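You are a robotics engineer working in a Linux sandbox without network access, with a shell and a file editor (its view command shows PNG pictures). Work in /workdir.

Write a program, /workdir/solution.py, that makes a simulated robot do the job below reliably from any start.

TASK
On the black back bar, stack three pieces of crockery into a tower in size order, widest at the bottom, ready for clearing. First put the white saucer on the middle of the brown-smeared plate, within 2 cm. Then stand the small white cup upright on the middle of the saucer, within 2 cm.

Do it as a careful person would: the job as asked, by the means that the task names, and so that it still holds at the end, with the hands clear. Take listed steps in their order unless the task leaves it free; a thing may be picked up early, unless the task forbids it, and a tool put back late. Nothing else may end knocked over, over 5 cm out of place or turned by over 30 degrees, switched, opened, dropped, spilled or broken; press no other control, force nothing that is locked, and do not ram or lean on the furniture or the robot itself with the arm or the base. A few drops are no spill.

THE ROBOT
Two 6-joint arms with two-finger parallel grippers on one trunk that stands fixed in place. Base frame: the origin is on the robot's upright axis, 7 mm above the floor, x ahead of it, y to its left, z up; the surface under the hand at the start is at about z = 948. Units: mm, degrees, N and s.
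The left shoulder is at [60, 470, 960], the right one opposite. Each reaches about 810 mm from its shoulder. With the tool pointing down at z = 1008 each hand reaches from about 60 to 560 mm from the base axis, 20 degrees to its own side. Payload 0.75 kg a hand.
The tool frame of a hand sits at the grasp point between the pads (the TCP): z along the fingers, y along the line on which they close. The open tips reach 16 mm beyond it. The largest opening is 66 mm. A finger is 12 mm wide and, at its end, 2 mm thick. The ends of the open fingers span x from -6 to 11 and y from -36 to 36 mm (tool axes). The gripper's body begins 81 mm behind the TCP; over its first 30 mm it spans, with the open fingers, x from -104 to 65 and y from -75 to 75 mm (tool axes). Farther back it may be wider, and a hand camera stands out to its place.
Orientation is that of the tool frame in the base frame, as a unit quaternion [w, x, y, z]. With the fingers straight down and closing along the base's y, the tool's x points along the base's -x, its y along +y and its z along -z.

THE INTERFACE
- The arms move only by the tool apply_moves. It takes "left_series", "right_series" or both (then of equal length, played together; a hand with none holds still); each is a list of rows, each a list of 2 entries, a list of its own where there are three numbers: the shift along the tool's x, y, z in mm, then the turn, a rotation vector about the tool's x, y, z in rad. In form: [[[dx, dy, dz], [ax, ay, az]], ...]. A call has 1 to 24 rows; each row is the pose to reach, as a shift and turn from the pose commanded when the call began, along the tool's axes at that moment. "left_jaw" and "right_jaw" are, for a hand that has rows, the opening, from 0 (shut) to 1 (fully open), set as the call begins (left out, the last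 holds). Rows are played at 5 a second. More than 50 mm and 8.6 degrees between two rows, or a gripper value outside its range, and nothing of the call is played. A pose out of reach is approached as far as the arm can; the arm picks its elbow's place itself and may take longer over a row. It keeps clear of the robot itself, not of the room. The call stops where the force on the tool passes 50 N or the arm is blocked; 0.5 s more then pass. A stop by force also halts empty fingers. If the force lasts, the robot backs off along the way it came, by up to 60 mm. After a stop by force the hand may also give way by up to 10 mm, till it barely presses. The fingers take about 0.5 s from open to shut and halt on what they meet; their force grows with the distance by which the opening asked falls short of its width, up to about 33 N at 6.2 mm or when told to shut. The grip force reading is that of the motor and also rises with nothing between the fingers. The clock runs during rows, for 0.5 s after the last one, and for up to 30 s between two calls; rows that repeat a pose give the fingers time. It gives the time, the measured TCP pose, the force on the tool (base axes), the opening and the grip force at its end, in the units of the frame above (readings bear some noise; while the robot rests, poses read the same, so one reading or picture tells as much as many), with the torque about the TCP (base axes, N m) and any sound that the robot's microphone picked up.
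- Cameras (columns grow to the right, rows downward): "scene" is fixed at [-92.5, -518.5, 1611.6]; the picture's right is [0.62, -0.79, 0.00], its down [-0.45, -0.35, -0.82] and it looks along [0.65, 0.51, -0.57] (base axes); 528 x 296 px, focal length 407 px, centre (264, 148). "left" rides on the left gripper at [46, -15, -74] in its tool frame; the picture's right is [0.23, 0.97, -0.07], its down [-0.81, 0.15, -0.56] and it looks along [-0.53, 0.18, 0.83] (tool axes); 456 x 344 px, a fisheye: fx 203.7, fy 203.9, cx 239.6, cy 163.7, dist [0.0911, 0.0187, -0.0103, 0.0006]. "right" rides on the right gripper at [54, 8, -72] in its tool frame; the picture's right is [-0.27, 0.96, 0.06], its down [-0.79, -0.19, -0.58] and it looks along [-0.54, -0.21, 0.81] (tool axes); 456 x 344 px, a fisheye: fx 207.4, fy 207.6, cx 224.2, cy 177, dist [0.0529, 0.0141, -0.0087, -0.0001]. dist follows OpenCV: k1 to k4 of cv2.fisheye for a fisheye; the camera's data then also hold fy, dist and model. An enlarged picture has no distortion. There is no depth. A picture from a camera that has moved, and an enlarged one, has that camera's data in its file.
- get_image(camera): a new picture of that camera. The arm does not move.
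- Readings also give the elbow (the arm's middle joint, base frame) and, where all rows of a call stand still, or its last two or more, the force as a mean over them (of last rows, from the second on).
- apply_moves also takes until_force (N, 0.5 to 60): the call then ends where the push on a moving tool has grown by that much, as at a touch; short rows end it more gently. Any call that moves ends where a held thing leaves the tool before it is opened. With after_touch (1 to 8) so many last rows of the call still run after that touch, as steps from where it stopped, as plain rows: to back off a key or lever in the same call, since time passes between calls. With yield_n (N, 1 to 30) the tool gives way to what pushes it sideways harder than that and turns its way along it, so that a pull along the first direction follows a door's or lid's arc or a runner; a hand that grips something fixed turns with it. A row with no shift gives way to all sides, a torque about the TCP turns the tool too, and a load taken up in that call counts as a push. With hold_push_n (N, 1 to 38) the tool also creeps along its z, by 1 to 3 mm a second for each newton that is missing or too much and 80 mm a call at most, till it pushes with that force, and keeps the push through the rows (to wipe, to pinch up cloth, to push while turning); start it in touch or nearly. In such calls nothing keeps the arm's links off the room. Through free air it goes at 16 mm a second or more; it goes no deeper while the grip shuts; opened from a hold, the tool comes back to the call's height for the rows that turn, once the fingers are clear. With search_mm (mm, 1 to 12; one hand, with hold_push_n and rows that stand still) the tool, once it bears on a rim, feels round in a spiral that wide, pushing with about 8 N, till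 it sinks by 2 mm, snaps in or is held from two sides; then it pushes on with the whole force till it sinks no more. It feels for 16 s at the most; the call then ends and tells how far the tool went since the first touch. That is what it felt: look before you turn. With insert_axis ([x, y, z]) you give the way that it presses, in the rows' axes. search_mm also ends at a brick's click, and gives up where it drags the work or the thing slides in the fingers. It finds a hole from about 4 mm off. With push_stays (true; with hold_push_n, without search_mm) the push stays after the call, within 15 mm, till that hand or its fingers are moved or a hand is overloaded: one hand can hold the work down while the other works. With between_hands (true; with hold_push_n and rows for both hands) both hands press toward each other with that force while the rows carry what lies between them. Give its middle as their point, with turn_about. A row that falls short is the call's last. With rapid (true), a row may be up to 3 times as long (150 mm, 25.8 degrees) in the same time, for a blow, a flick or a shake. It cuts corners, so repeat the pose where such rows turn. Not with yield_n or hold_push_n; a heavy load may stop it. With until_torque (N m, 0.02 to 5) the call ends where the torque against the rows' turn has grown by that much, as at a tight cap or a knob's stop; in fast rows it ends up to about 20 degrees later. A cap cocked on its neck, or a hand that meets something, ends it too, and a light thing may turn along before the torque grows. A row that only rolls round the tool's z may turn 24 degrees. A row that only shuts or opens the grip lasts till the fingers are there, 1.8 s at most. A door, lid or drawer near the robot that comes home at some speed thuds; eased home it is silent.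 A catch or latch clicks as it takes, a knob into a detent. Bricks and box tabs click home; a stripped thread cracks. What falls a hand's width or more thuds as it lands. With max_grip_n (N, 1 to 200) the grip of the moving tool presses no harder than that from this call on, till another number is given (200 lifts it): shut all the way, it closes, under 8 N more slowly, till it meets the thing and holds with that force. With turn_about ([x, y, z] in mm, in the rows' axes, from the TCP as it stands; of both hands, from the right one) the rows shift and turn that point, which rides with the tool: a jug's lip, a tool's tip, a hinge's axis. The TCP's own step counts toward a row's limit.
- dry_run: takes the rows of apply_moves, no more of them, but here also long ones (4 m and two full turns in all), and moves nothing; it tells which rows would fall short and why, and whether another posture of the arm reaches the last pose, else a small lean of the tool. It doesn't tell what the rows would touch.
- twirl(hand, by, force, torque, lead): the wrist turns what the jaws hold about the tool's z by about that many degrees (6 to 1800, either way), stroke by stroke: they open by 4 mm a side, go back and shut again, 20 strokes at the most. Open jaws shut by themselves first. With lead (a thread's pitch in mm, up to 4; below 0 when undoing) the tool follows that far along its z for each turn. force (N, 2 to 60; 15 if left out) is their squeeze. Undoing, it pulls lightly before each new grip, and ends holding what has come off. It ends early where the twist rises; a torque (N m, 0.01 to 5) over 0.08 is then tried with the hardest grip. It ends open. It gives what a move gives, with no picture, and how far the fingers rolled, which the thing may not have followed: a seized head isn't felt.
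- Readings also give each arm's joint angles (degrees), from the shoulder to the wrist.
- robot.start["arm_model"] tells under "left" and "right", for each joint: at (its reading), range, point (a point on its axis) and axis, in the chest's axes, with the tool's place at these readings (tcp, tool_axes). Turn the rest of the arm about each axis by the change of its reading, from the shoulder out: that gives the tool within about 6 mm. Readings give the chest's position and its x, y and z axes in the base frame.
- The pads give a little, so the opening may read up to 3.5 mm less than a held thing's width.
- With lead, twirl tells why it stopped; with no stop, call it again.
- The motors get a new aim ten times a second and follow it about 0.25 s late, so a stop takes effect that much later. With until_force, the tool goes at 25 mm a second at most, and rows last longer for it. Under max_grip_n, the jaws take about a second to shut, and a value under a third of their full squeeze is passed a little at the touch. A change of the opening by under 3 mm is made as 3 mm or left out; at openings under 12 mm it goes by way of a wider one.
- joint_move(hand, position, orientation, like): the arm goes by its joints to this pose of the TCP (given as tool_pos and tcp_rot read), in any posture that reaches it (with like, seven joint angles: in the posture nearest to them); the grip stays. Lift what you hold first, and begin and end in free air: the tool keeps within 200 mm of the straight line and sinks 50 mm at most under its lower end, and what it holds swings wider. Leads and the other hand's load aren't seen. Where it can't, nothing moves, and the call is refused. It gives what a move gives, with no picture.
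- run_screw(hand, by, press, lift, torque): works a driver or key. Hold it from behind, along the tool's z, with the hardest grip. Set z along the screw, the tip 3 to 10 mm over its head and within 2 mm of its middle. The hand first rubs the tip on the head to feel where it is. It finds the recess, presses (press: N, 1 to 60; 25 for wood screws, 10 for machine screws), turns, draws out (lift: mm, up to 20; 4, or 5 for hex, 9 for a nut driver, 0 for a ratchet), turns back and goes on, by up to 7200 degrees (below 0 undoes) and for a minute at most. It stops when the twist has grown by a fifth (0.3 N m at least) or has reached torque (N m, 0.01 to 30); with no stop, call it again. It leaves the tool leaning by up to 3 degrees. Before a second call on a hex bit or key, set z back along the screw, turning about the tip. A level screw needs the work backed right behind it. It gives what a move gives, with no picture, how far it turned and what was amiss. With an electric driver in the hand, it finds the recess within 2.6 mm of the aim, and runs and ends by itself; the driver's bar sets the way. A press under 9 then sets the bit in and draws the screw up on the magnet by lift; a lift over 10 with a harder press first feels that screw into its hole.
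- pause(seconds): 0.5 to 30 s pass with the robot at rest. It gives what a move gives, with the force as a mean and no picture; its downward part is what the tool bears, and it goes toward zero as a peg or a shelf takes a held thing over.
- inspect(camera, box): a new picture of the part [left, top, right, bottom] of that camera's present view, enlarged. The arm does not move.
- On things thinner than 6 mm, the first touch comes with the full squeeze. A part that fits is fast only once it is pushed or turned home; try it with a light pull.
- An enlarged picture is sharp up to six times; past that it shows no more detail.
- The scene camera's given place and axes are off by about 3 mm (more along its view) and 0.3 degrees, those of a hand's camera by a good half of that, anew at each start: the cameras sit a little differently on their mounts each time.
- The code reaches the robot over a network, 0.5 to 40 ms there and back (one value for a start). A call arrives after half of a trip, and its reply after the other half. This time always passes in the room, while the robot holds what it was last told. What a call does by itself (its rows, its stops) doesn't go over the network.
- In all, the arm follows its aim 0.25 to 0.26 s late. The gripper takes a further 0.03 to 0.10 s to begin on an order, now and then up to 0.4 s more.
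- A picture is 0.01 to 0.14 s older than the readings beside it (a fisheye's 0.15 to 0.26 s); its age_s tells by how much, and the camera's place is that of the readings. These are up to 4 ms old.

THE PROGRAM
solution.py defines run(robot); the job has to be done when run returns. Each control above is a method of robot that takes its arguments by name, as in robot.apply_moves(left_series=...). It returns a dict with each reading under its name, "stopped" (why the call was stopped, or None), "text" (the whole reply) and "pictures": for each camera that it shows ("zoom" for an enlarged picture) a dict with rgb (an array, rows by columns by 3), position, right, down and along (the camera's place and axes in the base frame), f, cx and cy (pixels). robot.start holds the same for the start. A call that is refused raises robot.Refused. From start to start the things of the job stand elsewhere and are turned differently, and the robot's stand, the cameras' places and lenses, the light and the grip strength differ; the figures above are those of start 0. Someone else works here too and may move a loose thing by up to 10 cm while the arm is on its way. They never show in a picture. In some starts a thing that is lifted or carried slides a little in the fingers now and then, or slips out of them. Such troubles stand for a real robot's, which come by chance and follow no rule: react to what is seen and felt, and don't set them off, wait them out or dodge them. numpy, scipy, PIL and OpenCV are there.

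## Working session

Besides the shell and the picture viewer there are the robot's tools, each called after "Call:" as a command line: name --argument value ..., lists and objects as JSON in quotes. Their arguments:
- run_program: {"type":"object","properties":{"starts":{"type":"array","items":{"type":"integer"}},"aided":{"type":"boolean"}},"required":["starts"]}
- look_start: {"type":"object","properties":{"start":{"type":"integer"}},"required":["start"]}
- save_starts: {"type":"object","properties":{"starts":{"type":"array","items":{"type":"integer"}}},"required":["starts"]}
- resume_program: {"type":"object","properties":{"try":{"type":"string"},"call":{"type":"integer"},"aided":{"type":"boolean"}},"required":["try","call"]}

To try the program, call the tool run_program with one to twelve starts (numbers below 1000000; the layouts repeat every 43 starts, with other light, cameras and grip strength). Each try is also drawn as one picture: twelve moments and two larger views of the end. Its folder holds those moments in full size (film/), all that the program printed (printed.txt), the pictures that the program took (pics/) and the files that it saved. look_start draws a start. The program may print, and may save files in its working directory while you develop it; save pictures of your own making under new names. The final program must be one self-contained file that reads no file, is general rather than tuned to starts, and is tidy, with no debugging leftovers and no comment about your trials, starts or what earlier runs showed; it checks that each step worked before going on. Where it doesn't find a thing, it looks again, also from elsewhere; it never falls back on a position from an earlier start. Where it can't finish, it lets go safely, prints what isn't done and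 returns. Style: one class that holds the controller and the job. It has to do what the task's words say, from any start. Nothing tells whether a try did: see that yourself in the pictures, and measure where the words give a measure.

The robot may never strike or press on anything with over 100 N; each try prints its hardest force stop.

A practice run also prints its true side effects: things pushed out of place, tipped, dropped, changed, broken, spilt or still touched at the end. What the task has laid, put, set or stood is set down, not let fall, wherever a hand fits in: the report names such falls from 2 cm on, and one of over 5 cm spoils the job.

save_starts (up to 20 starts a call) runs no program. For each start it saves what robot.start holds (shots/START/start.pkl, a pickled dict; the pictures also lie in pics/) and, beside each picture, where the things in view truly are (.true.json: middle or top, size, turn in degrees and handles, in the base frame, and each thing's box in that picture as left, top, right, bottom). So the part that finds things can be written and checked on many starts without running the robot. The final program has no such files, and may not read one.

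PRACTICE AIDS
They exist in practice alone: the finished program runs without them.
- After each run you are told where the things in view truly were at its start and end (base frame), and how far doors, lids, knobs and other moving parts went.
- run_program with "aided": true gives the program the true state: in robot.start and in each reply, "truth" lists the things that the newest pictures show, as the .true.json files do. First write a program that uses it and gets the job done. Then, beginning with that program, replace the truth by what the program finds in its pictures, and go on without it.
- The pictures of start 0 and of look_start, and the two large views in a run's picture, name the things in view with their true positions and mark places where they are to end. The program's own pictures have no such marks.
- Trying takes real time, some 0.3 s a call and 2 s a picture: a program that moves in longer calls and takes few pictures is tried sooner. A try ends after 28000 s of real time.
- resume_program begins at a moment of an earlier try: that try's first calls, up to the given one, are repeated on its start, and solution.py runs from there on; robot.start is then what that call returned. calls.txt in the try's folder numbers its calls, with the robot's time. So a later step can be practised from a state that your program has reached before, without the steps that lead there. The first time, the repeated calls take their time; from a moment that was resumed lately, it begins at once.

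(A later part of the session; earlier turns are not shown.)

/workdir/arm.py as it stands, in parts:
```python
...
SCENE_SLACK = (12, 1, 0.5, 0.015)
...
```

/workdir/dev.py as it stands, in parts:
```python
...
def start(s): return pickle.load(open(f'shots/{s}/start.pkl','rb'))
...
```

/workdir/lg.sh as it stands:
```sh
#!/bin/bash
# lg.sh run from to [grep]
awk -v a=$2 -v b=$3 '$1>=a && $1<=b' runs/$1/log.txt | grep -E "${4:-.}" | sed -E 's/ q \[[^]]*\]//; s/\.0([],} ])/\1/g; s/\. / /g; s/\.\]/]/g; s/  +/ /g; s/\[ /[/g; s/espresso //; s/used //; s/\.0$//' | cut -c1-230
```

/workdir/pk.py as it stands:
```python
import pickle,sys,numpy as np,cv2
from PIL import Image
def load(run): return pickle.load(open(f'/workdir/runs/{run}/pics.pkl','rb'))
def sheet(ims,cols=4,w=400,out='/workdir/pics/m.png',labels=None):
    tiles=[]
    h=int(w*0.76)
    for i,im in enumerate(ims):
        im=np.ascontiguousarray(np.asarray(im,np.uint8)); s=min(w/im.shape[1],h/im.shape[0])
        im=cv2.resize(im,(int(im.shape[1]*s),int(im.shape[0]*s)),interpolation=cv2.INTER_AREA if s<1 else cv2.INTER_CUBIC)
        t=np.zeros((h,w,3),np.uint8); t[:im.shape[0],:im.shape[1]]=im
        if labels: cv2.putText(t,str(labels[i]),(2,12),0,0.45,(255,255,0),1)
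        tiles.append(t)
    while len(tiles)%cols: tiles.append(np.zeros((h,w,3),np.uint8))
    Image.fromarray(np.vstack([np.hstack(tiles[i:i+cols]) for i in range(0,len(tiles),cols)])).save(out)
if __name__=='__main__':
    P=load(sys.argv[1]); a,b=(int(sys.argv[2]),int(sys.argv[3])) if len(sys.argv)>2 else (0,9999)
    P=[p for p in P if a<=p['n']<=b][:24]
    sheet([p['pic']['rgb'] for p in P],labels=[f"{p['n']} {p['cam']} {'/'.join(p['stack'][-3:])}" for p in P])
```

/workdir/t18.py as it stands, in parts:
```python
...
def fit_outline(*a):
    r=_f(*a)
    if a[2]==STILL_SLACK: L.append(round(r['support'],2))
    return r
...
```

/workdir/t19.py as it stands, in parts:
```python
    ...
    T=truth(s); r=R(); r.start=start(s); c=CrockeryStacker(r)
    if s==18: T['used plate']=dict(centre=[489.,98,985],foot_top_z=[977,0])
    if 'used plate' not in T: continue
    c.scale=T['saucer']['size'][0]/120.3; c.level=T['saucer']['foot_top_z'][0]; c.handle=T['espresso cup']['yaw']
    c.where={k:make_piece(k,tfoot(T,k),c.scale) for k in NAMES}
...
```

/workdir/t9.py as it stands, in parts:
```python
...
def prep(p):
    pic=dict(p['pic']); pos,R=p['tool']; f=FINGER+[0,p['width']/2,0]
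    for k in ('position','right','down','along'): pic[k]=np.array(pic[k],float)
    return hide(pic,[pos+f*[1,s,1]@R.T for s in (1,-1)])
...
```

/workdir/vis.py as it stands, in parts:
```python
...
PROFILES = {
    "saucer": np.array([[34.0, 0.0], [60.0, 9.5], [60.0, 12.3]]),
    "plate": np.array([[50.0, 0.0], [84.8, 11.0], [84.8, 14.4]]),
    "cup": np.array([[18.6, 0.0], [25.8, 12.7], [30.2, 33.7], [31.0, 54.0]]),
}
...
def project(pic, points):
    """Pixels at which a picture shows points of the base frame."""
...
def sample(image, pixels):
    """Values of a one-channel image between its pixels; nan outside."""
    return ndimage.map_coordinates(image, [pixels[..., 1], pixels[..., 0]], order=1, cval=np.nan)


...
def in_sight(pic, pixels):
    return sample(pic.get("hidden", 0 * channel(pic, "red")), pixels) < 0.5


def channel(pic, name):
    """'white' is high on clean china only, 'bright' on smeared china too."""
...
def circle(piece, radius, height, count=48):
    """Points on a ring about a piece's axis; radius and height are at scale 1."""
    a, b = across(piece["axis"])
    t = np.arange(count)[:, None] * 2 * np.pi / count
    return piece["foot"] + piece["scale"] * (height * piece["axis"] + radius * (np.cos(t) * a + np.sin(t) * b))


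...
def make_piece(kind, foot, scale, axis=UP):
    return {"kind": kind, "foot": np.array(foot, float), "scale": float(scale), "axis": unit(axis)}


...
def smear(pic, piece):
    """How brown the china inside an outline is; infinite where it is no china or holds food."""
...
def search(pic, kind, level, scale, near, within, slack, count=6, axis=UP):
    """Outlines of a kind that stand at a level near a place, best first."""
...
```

View /workdir/pics/m.png

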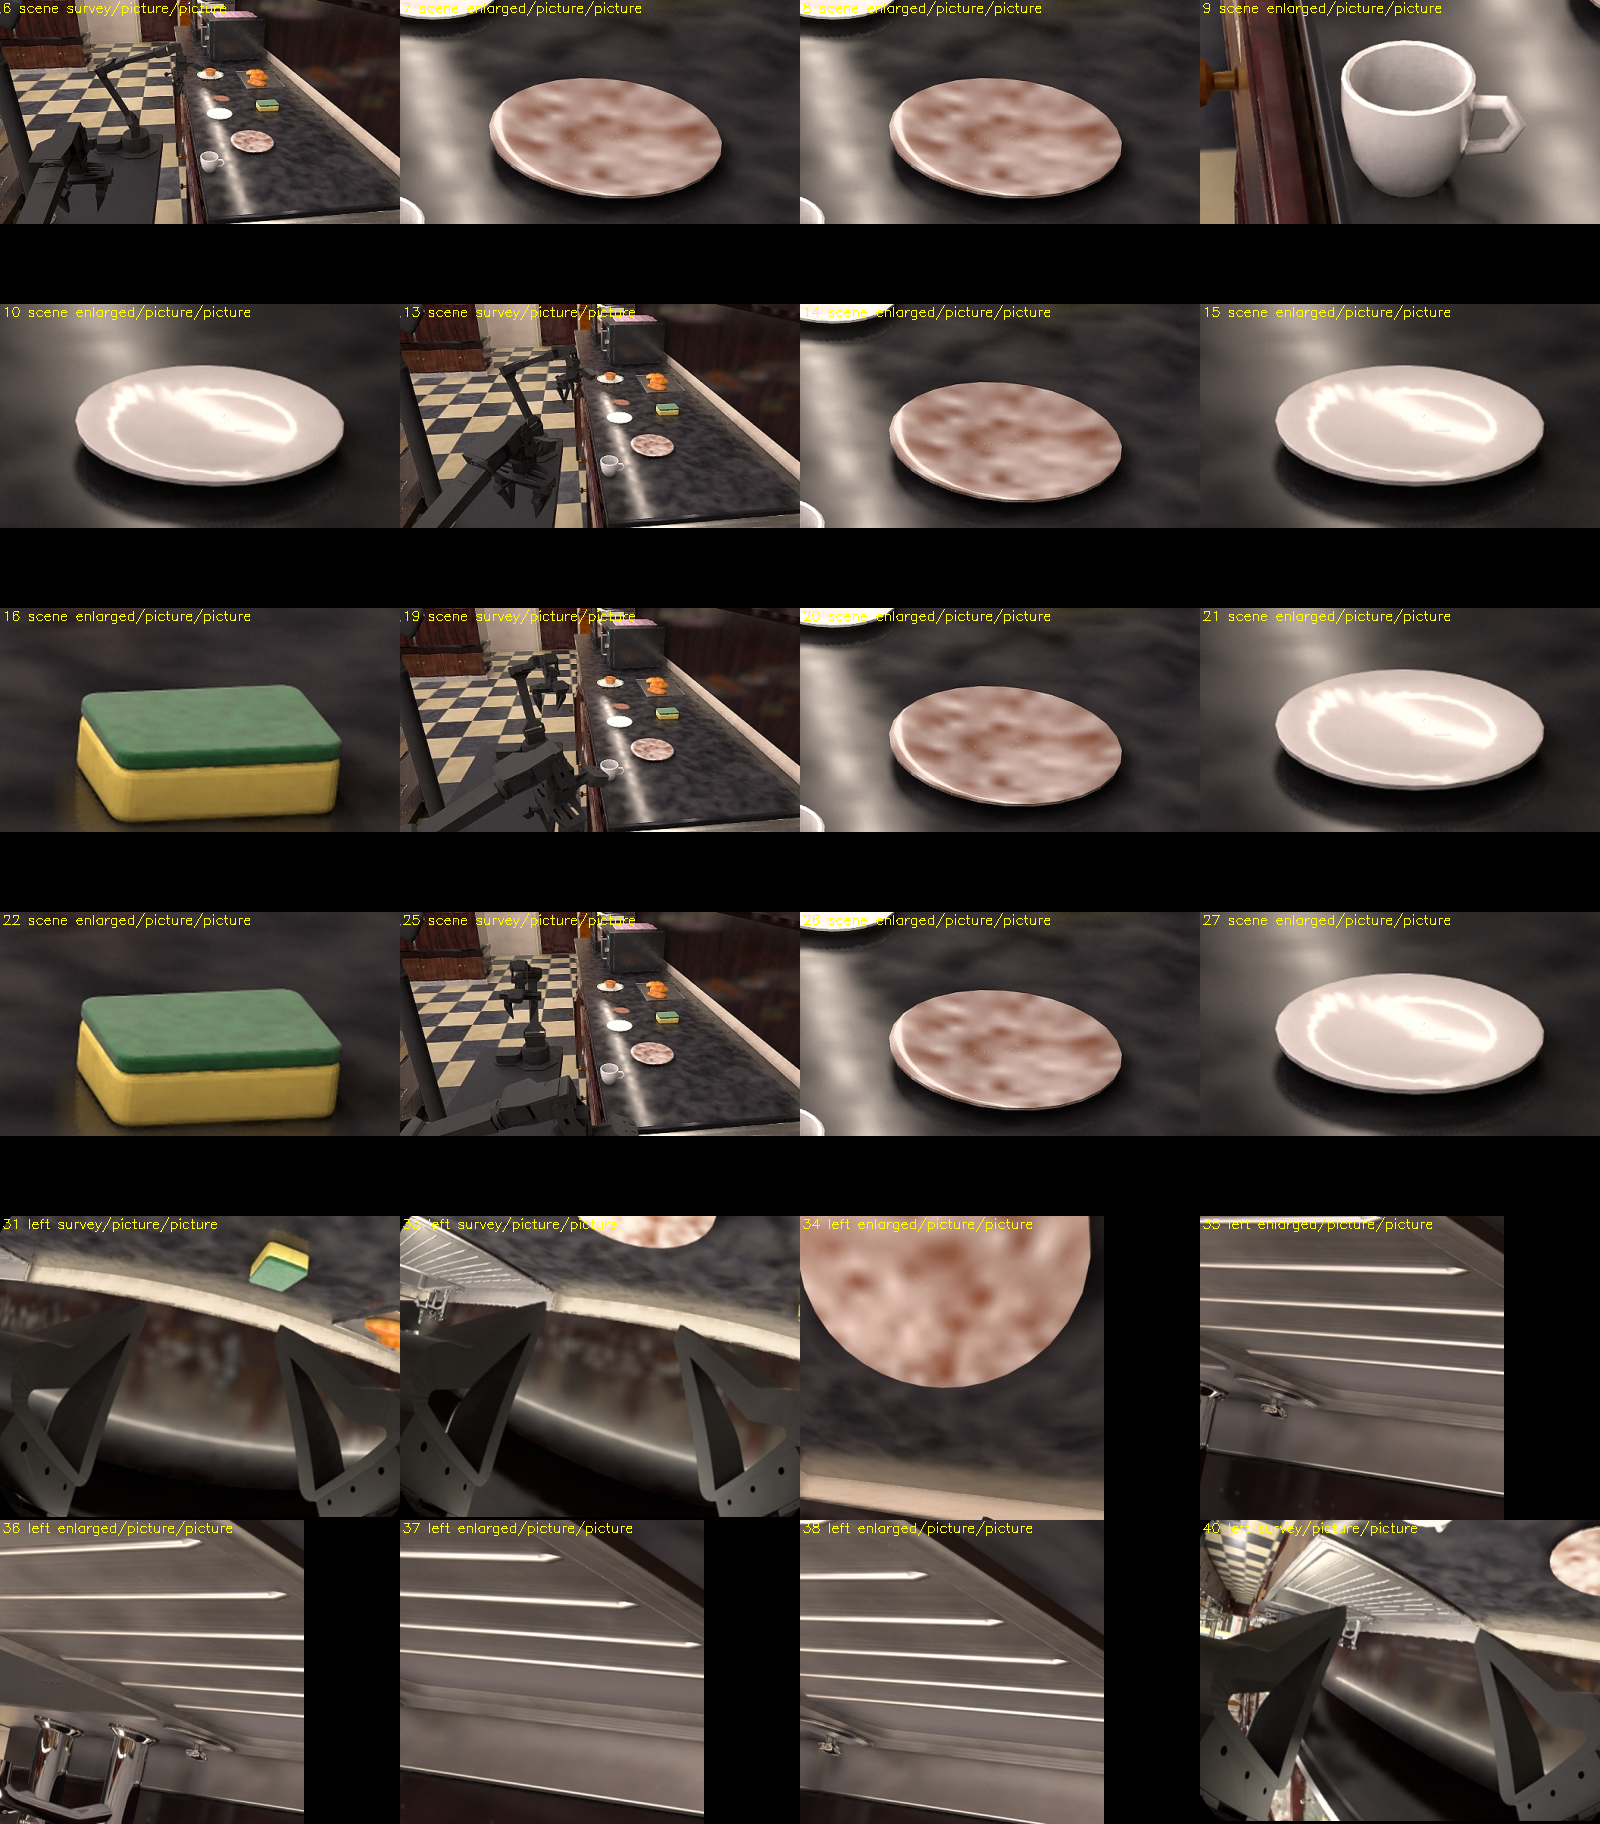

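```bash
cd /workdir && cat > t22.py <<'E'
from t9 import *
import glob,pickle
N={'saucer':'saucer','plate':'used plate','cup':'espresso cup'}
out=[]
for d in sorted(glob.glob('runs/0[01]*_start*/pics.pkl')):
    seen=set()
    for p in pk.load(d[5:-9]):
        if p['cam']!='scene' or len(p['T'])<3: continue
        pic=dict(p['pic'])
        for k in ('position','right','down','along'): pic[k]=np.array(pic[k],float)
        sc=p['T']['saucer']['size'][0]/120.3
        for kind,name in N.items():
            t=p['T'][name]; c=np.array(t['centre'],float)
            if t['tilt']>2: continue
            if kind=='cup': y=np.radians(t['yaw']); c[:2]-=10.5*sc*np.array([np.cos(y),np.sin(y)])
            on=[k for k,n in N.items() if k!=kind and np.linalg.norm((np.array(p['T'][n]['centre'])-c)[:2])<100]
            if on and kind!='plate': continue
            g=make_piece(kind,[c[0],c[1],t['foot_top_z'][0]],sc); u=project(pic,c); H,W=pic['rgb'].shape[:2]
            if p['zoom'] and (abs(u[0]-W/2)>W/4 or abs(u[1]-H/2)>H/3): continue
            key=(kind,p['zoom'],len(on))
            if key in seen: continue
            f=fit_outline(pic,g,SCENE_SLACK,10)
            if f['support']<0.5: continue
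            seen.add(key); out.append((d[5:-9].replace('start',''),p['n'],key,{k:v for k,v in pic.items() if k not in ('white','bright','red','green','blue')},make_piece(kind,f['foot'],f['scale'],f['axis'])))
pickle.dump(out,open('zooms.pkl','wb')); print(len(out))
E
python3 t22.py; cat > t23.py <<'E'
from t9 import *
import pickle
def smear2(pic, piece,LIM=246):
    radius, top = PROFILES[piece["kind"]][-1]
    at = project(pic, [circle(piece, radius * part, top - 5 * (1 - part), 36) for part in np.linspace(0.05, 0.88, 18)])
    rgb = 1 + np.nan_to_num(np.stack([sample(channel(pic, name), at) for name in ("red", "green", "blue")], -1))
    shown = in_sight(pic, at)
    lit = shown & (rgb[..., 0] >= 0.5 * np.percentile(rgb[shown, 0], 90))
    ok=lit&(rgb.max(-1)<LIM)
    fr=ok.sum()/lit.sum()
    if fr>0.1: lit=ok
    white = rgb[lit & (rgb.min(-1) >= np.percentile(rgb[lit].min(-1), 88))].mean(0)
    red, green, blue = np.moveaxis(rgb / white, -1, 0)
    warmth = (red - blue) / red
    return np.percentile(warmth[lit], 88),fr,rgb.max()
R={}
for run,n,key,pic,f in pickle.load(open('zooms.pkl','rb')):
    R.setdefault(key,[]).append((run,n,smear(pic,f),*smear2(pic,f)))
for key in sorted(R):
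    v=np.array([r[2:] for r in R[key]]); print(key,len(v))
    for i,nm in enumerate(('old','new','unsat')):
        o=np.argsort(v[:,i]); print('   ',nm,v[o[:4],i],np.median(v[:,i]).round(2),v[o[-4:],i],R[key][o[0]][:2],R[key][o[-1]][:2])
E
python3 t23.py; python3 pk.py 013_start57 270 303
```

```text
466
('cup', False, 0) 52
    old [-0.02 -0.   -0.   -0.  ] 0.03 [0.07 0.07 0.07 0.1 ] ('013_52', 6) ('013_47', 51)
    new [-0.02 -0.   -0.   -0.  ] 0.03 [0.07 0.07 0.07 0.11] ('013_52', 6) ('013_47', 51)
    unsat [0.   0.05 0.38 0.38] 1.0 [1. 1. 1. 1.] ('009_0', 11) ('013_58', 5)
('cup', True, 0) 50
    old [-0.01 -0.   -0.    0.  ] 0.03 [0.05 0.06 0.06 0.06] ('011_13', 13) ('013_43', 9)
    new [-0.   -0.    0.01  0.01] 0.03 [0.04 0.05 0.05 0.05] ('011_13', 13) ('010_24', 10)
    unsat [0.76 0.88 0.91 0.91] 1.0 [1. 1. 1. 1.] ('010_0', 12) ('013_46', 8)
('plate', False, 0) 52
    old [0.   0.   0.07 0.07] 0.2 [0.28 0.28 0.3  0.3 ] ('011_12', 5) ('009_0', 5)
    new [0.   0.   0.07 0.07] 0.19 [0.26 0.26 0.28 0.28] ('011_12', 5) ('010_31', 5)
    unsat [0.   0.   0.01 0.01] 0.94 [1. 1. 1. 1.] ('012_12', 5) ('013_56', 17)
('plate', False, 1) 44
    old [0.   0.02 0.06 0.06] 0.11 [0.21 0.21 0.23 0.24] ('012_12', 63) ('010_31', 83)
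    new [0.   0.02 0.06 0.06] 0.16 [0.22 0.23 0.23 0.24] ('012_12', 63) ('010_26', 49)
    unsat [0.02 0.03 0.09 0.13] 0.27 [0.99 1.   1.   1.  ] ('012_11', 68) ('009_2', 50)
('plate', False, 2) 36
    old [0.   0.04 0.05 0.06] 0.12 [0.16 0.16 0.17 0.22] ('012_12', 111) ('013_47', 217)
    new [0.04 0.06 0.08 0.08] 0.12 [0.18 0.21 0.23 0.24] ('013_46', 125) ('010_0', 105)
    unsat [0.14 0.21 0.24 0.27] 0.75 [0.96 1.   1.   1.  ] ('012_12', 111) ('009_2', 80)
('plate', True, 0) 51
    old [0.1  0.1  0.16 0.18] 0.22 [0.26 0.26 0.26 0.26] ('011_12', 6) ('011_8', 6)
    new [0.11 0.11 0.12 0.12] 0.21 [0.26 0.26 0.26 0.26] ('011_12', 6) ('011_8', 6)
    unsat [0.18 0.19 0.49 0.55] 1.0 [1. 1. 1. 1.] ('011_12', 6) ('013_67', 6)
('plate', True, 1) 43
    old [0.03 0.05 0.08 0.09] 0.13 [0.2  0.2  0.22 0.29] ('011_13', 72) ('010_26', 51)
    new [0.05 0.08 0.09 0.09] 0.14 [0.23 0.25 0.28 0.29] ('011_13', 72) ('010_26', 51)
    unsat [0.18 0.19 0.19 0.19] 0.99 [1. 1. 1. 1.] ('011_7', 65) ('013_67', 84)
('plate', True, 2) 35
    old [0.03 0.05 0.06 0.06] 0.13 [0.17 0.17 0.17 0.18] ('011_6', 146) ('013_47', 218)
    new [0.03 0.06 0.07 0.09] 0.13 [0.16 0.16 0.16 0.17] ('011_6', 146) ('013_51', 128)
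    unsat [0.62 0.66 0.68 0.75] 0.94 [1. 1. 1. 1.] ('011_31', 104) ('010_3', 144)
('saucer', False, 0) 52
    old [-0. -0. -0. -0.] 0.0 [0.01 0.01 0.01 0.01] ('010_15', 6) ('013_57', 6)
    new [-0. -0. -0. -0.] 0.0 [0.01 0.01 0.01 0.02] ('010_15', 6) ('011_13', 9)
    unsat [0. 0. 0. 0.] 0.0 [1. 1. 1. 1.] ('009_0', 5) ('012_26', 5)
('saucer', True, 0) 51
    old [-0.01 -0.   -0.   -0.  ] 0.01 [0.05 0.05 0.05 0.1 ] ('013_46', 9) ('013_57', 10)
    new [-0.01 -0.   -0.   -0.  ] 0.01 [0.02 0.03 0.03 0.04] ('013_46', 9) ('013_47', 54)
    unsat [0. 0. 0. 0.] 0.99 [1. 1. 1. 1.] ('012_12', 9) ('013_67', 9)
```

View /workdir/pics/m.png

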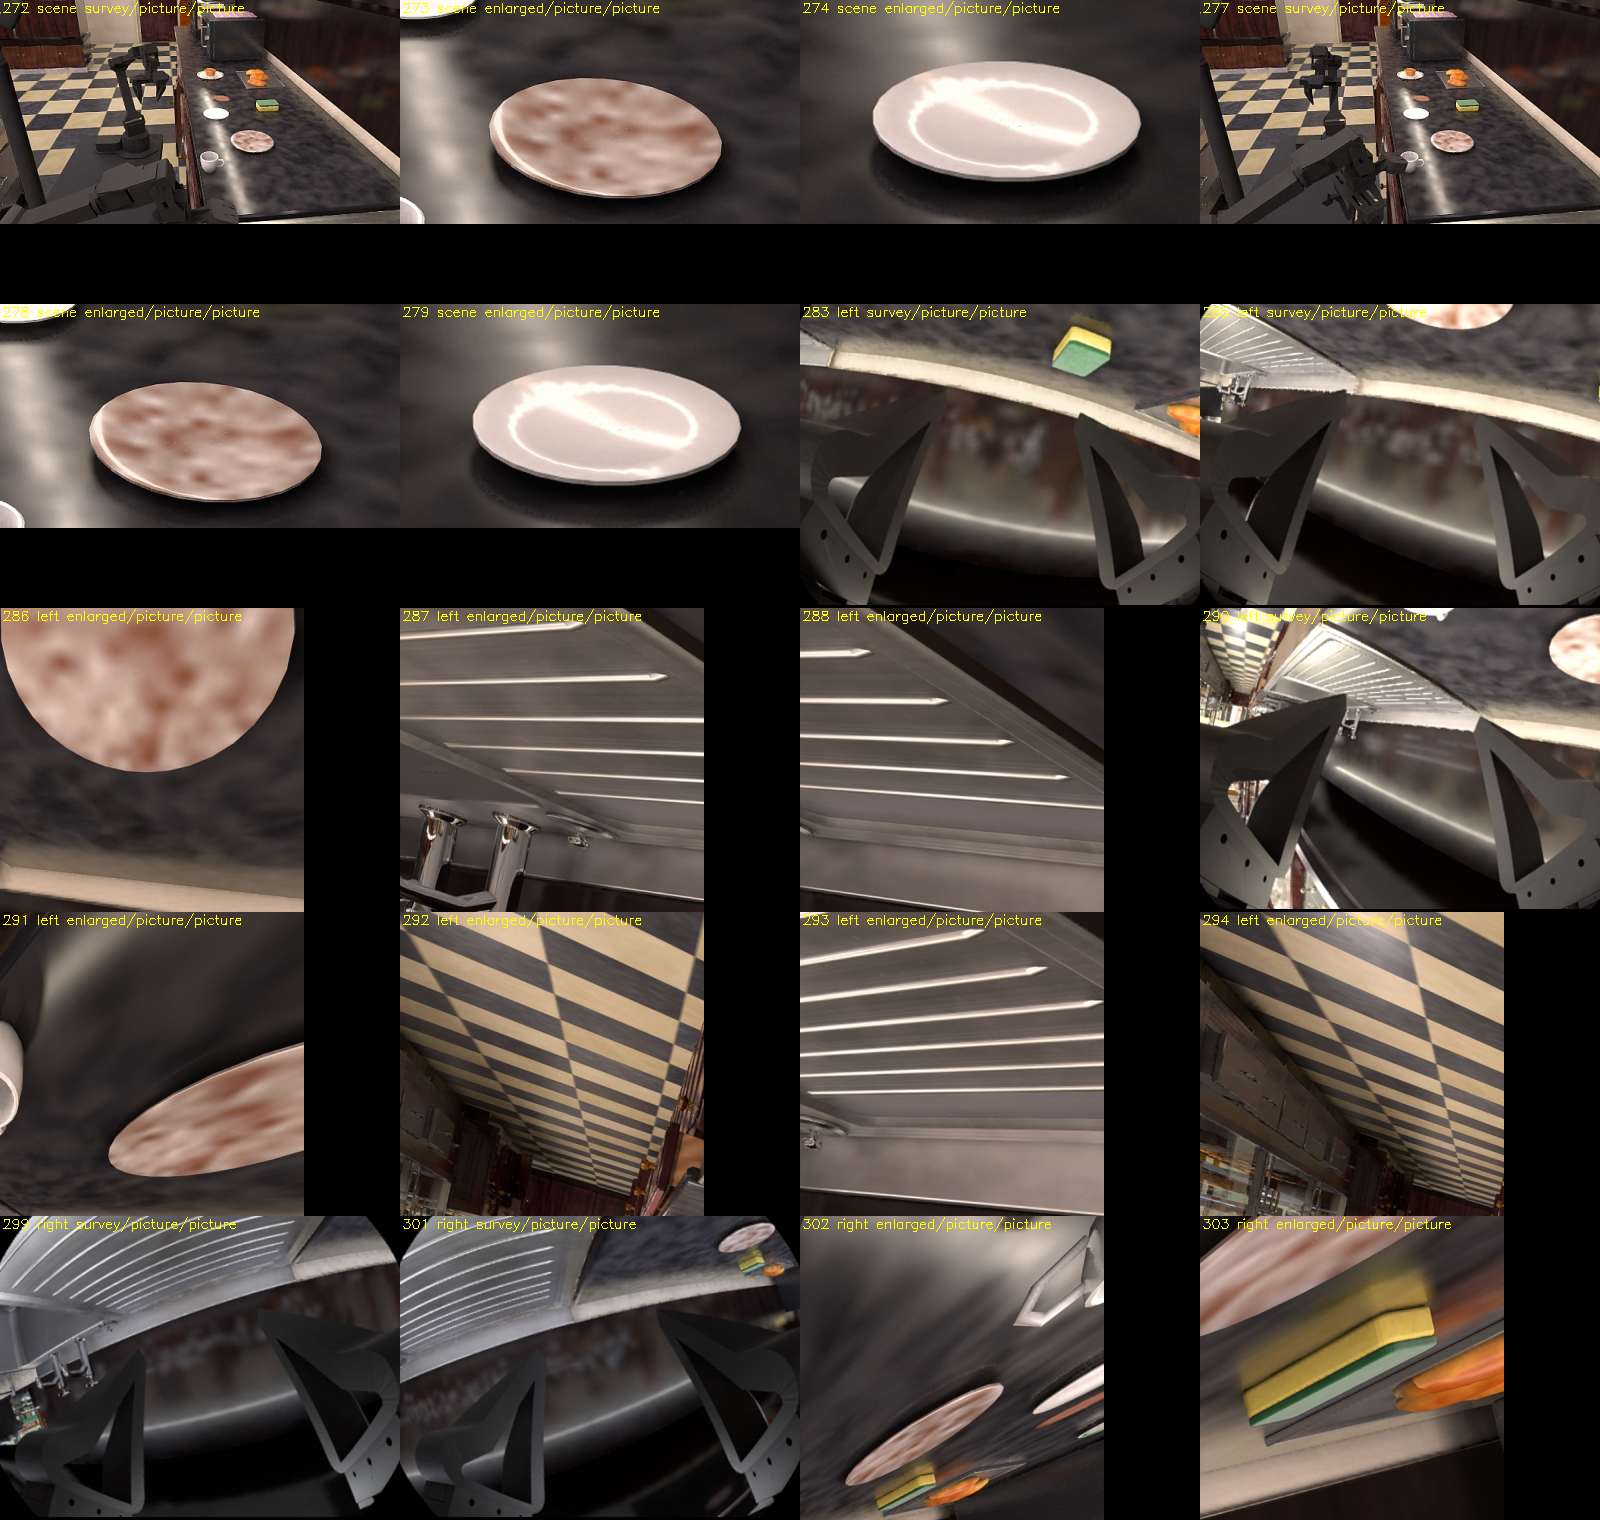

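```bash
cd /workdir && ./lg.sh 013_start43 866 877; cat > t24.py <<'E'
import sys,glob,re,numpy as np
for run in sys.argv[1:]:
  for f in sorted(glob.glob(f'runs/{run}_start*/log.txt'),key=lambda f:int(re.findall(r'start(\d+)',f)[0])):
    L=open(f).read().split('\n'); out=[]; st=None
    num=lambda s:np.array([float(x) for x in re.findall(r'-?[\d.]+',s)])
    for l in L:
        if m:=re.search(r'TRUE saucer \[(.*)\]',l): pos=num(m[1])
        if m:=re.search(r'scale ([\d.]+)',l): sc=float(m[1])
        if 'track close saucer' in l: st=dict(p0=pos,lags=[],F=[],n=l.split()[0])
        if st is None: continue
        if (m:=re.search(r' mv .* e \[(.*?)\].*F \[(.*?)\]',l)) and 'touch' not in st: st['lags'].append(num(m[1])[2]); st['F'].append(int(num(m[2])[2]))
        if m:=re.search(r'touch (\S+)',l): st['touch']=m[1]
        if ' mv ' in l and 'jaws' not in st: st['push']=np.linalg.norm(pos-st['p0'])
        if 'jaws' in l: st['jaws']=1
        if 'hold' in l or 'PRINT' in l:
            st['hold']=num(l.split('hold')[1])[:6] if 'hold' in l else None; out.append(st); st=None
    for st in out[:3]+out[3:][-1:]:
        h=st['hold']; b=np.nan if h is None else 60*sc-np.linalg.norm(np.cross(h[:3]-[0,0,16],h[3:6]))
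        print(f.split('/')[1].replace('start',''),st['n'],'sc',sc,'touch',st.get('touch'),'push %.0f bite %.1f'%(st['push'],b),'lag',*st['lags'],'F',*st['F'])
E
python3 t24.py 012 013
```

```text
866 mv r [440 -78 983 51 90 0] e [1.2 0 -0.6] F [3 3 6] w 22.1
867 closely sup 1
867 track close saucer [496.1 -19.7 946.4] [0 0]
868 mv r [441 -76 977 51 90 0] e [0.3 -1.1 -0.4] F [3 2 8] w 22.1
869 mv r [442 -76 975 51 90 0] e [-0 -1.5 -1.2] F [-0 -1 6] w 22.1
870 mv r [443 -75 973 51 90 0] e [1.7 -0.3 2.8] F [-9 -12 -0] w 22.1
871 mv r [444 -74 971 51 90 0] e [2.1 0.3 3.5] F [-8 -9 1] w 22.1
871 touch 7.5
872 mv r [446 -71 976 51 90 0] e [0.6 1.1 2.6] F [-13 -12 -2] w 22.1
873 mv r [451 -66 975 51 90 0] e [0.7 0.9 2.4] F [-12 -12 -3] w 22.1
874 TRUE saucer [502, -15, 955] 0 -61
874 mv r [455 -62 974 51 90 0] e [0.7 0.8 2.4] F [-12 -12 -2] w 22.1
875 TRUE saucer [507, -10, 955] 0 -61
875 mv r [460 -58 973 51 90 0] e [0.9 1.1 1.7] F [-13 -12 -2] w 22.1
876 TRUE saucer [512, -5, 955] 0 -60
876 jaws 0 0
877 mv r [461 -56 991 58 90 0] e [-1.1 -0.7 -0.8] F [14 13 -1] w 0
012_5 19 sc 1.029 touch 1.3 push 0 bite 9.1 lag -1.7 -1.1 -1.6 -1.9 -0.5 1.6 3.3 F 6 8 7 6 3 4 5
012_6 22 sc 0.885 touch 2.3 push 4 bite 13.0 lag 0.0 -0.4 -0.9 -0.6 0.5 2.3 F 6 6 6 6 8 19
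012_7 17 sc 0.984 touch -1.3 push 4 bite 11.0 lag -1.1 -1.1 -0.9 -1.1 -1.2 -1.0 0.6 2.7 F 0 1 0 1 2 1 2 4
012_10 15 sc 0.982 touch 3.0 push 4 bite 11.9 lag 0.9 0.8 0.8 -0.8 1.1 3.0 F 8 7 7 4 12 19
012_11 16 sc 0.936 touch 2.7 push 4 bite 10.5 lag -1.5 -1.6 -1.5 -0.7 0.7 2.7 F 8 5 4 4 12 15
012_12 15 sc 0.896 touch 3.1 push 3 bite 13.0 lag 0.5 0.0 0.5 0.6 1.6 3.1 F 5 6 5 5 11 17
012_16 16 sc 0.988 touch 0.7 push 0 bite 13.9 lag -3.6 -4.3 -1.5 -1.7 -1.3 0.8 2.7 F 7 5 0 1 3 4 7
012_17 16 sc 0.945 touch 3.1 push 6 bite 12.1 lag -1.2 -2.0 -1.2 -0.9 1.3 3.1 F 6 5 2 4 6 8
012_18 30 sc 1.043 touch 4.7 push 3 bite 15.0 lag -1.8 -2.3 -1.0 0.8 2.7 F 1 2 5 8 11
012_19 16 sc 0.891 touch 2.7 push 4 bite 12.5 lag -1.3 -0.5 -0.7 -0.6 0.8 2.7 F 7 7 7 6 11 14
012_20 16 sc 0.916 touch 0.6 push 4 bite 11.9 lag 0.1 -1.3 -0.5 0.6 -0.3 0.7 2.6 F 10 8 5 5 6 10 17
012_26 17 sc 1.013 touch -0.6 push 3 bite 11.1 lag -4.8 -4.8 -5.1 -4.4 -2.3 -0.4 1.6 3.4 F -2 0 -1 0 0 1 2 3
013_10 15 sc 0.982 touch 2.9 push 6 bite 12.1 lag 0.5 0.8 -0.1 -0.9 1.0 2.9 F 7 8 7 5 12 17
013_43 18 sc 1.007 touch -1.3 push 2 bite 14.3 lag -1.2 1.0 0.8 1.7 0.7 0.9 0.8 2.7 4.7 F 6 0 0 1 1 0 1 0 2
013_43 111 sc 1.007 touch -1.4 push 3 bite 14.4 lag -3.0 2.1 1.7 1.8 0.7 1.2 0.6 2.7 4.6 F 5 1 0 0 -2 0 0 0 2
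013_43 205 sc 1.007 touch -1.4 push 2 bite 14.3 lag 1.1 1.6 1.6 0.9 1.0 0.8 0.9 2.5 4.6 F -1 -1 -1 -1 -1 -1 -2 0 0
013_43 867 sc 1.007 touch 7.5 push 11 bite nan lag -0.4 -1.2 2.8 3.5 F 8 6 0 1
013_44 17 sc 0.987 touch -2.4 push 0 bite 13.1 lag -4.1 -3.4 -3.6 -4.2 -3.6 -2.2 -0.4 1.8 3.6 F 1 0 0 1 1 2 2 4 5
013_44 105 sc 0.987 touch 2.3 push 0 bite 11.8 lag 0.2 -0.8 -0.7 -0.5 0.4 2.3 F 8 8 8 8 13 15
013_44 160 sc 0.987 touch 1.7 push 0 bite 11.8 lag -2.0 -2.8 -1.1 -0.5 -0.0 1.8 3.7 F 5 5 2 2 2 6 5
013_44 319 sc 0.987 touch 1.7 push 1 bite 11.6 lag -1.5 -2.0 -0.2 0.6 0.1 1.8 3.7 F 6 5 2 2 1 4 5
013_45 17 sc 0.92 touch 0.9 push 4 bite 13.5 lag -0.8 -0.9 -0.5 -0.4 -0.8 0.9 2.9 F 5 5 5 5 6 8 9
013_46 16 sc 0.897 touch -1.1 push 5 bite 11.5 lag -1.9 -0.5 -0.6 0.5 0.2 -0.1 1.1 2.9 F 8 7 7 7 7 7 10 16
013_47 16 sc 0.924 touch 1.1 push 6 bite 3.3 lag -0.4 -0.7 -1.1 -0.7 -0.9 1.1 3.1 F 4 6 6 6 6 11 15
013_47 61 sc 0.924 touch 1.1 push 7 bite 2.8 lag -0.5 0.4 0.5 0.6 -0.3 1.4 3.1 F 5 6 5 5 6 3 12
013_47 106 sc 0.924 touch 0.7 push 8 bite 12.1 lag 1.1 1.8 1.7 2.2 1.5 1.5 2.7 4.7 F 4 5 4 4 4 4 9 12
013_51 17 sc 0.888 touch 3.6 push 6 bite 13.2 lag 1.1 0.4 0.5 0.1 1.7 3.6 F 5 6 6 7 13 18
013_52 16 sc 0.941 touch 1.0 push 5 bite 12.0 lag -0.9 -0.4 -1.1 -1.2 -0.5 1.2 3.0 F 5 6 6 7 7 14 18
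013_56 26 sc 0.911 touch 0.1 push 3 bite 13.4 lag -0.1 0.5 0.7 0.6 0.3 0.5 2.0 4.1 F 4 4 6 5 5 5 7 8
013_57 65 sc 1.031 touch 1.5 push 4 bite 10.5 lag 0.3 0.3 -0.1 -0.1 0.3 1.4 3.5 F 8 8 7 9 8 11 13
013_57 191 sc 1.031 touch 1.5 push 1 bite 14.3 lag -1.7 -1.9 -1.0 -1.5 0.1 1.7 3.5 F 7 7 7 7 12 16 19
013_57 365 sc 1.031 touch 2.0 push 0 bite 8.6 lag 0.8 0.2 0.8 1.1 0.3 2.0 4.0 F 7 7 8 7 7 12 14
013_57 1281 sc 1.031 touch 1.4 push 0 bite 7.9 lag -2.4 -0.6 -0.7 -1.2 -0.0 1.6 3.4 F 4 7 6 7 8 9 14
013_58 16 sc 1.018 touch 3.1 push 1 bite 13.5 lag -0.0 -0.4 -0.3 -0.2 1.3 3.1 F 7 9 8 8 10 12
013_67 29 sc 0.907 touch 0.9 push 2 bite 12.0 lag -0.7 0.2 0.2 -0.8 -0.4 1.0 2.9 F 9 7 7 7 6 13 20
```

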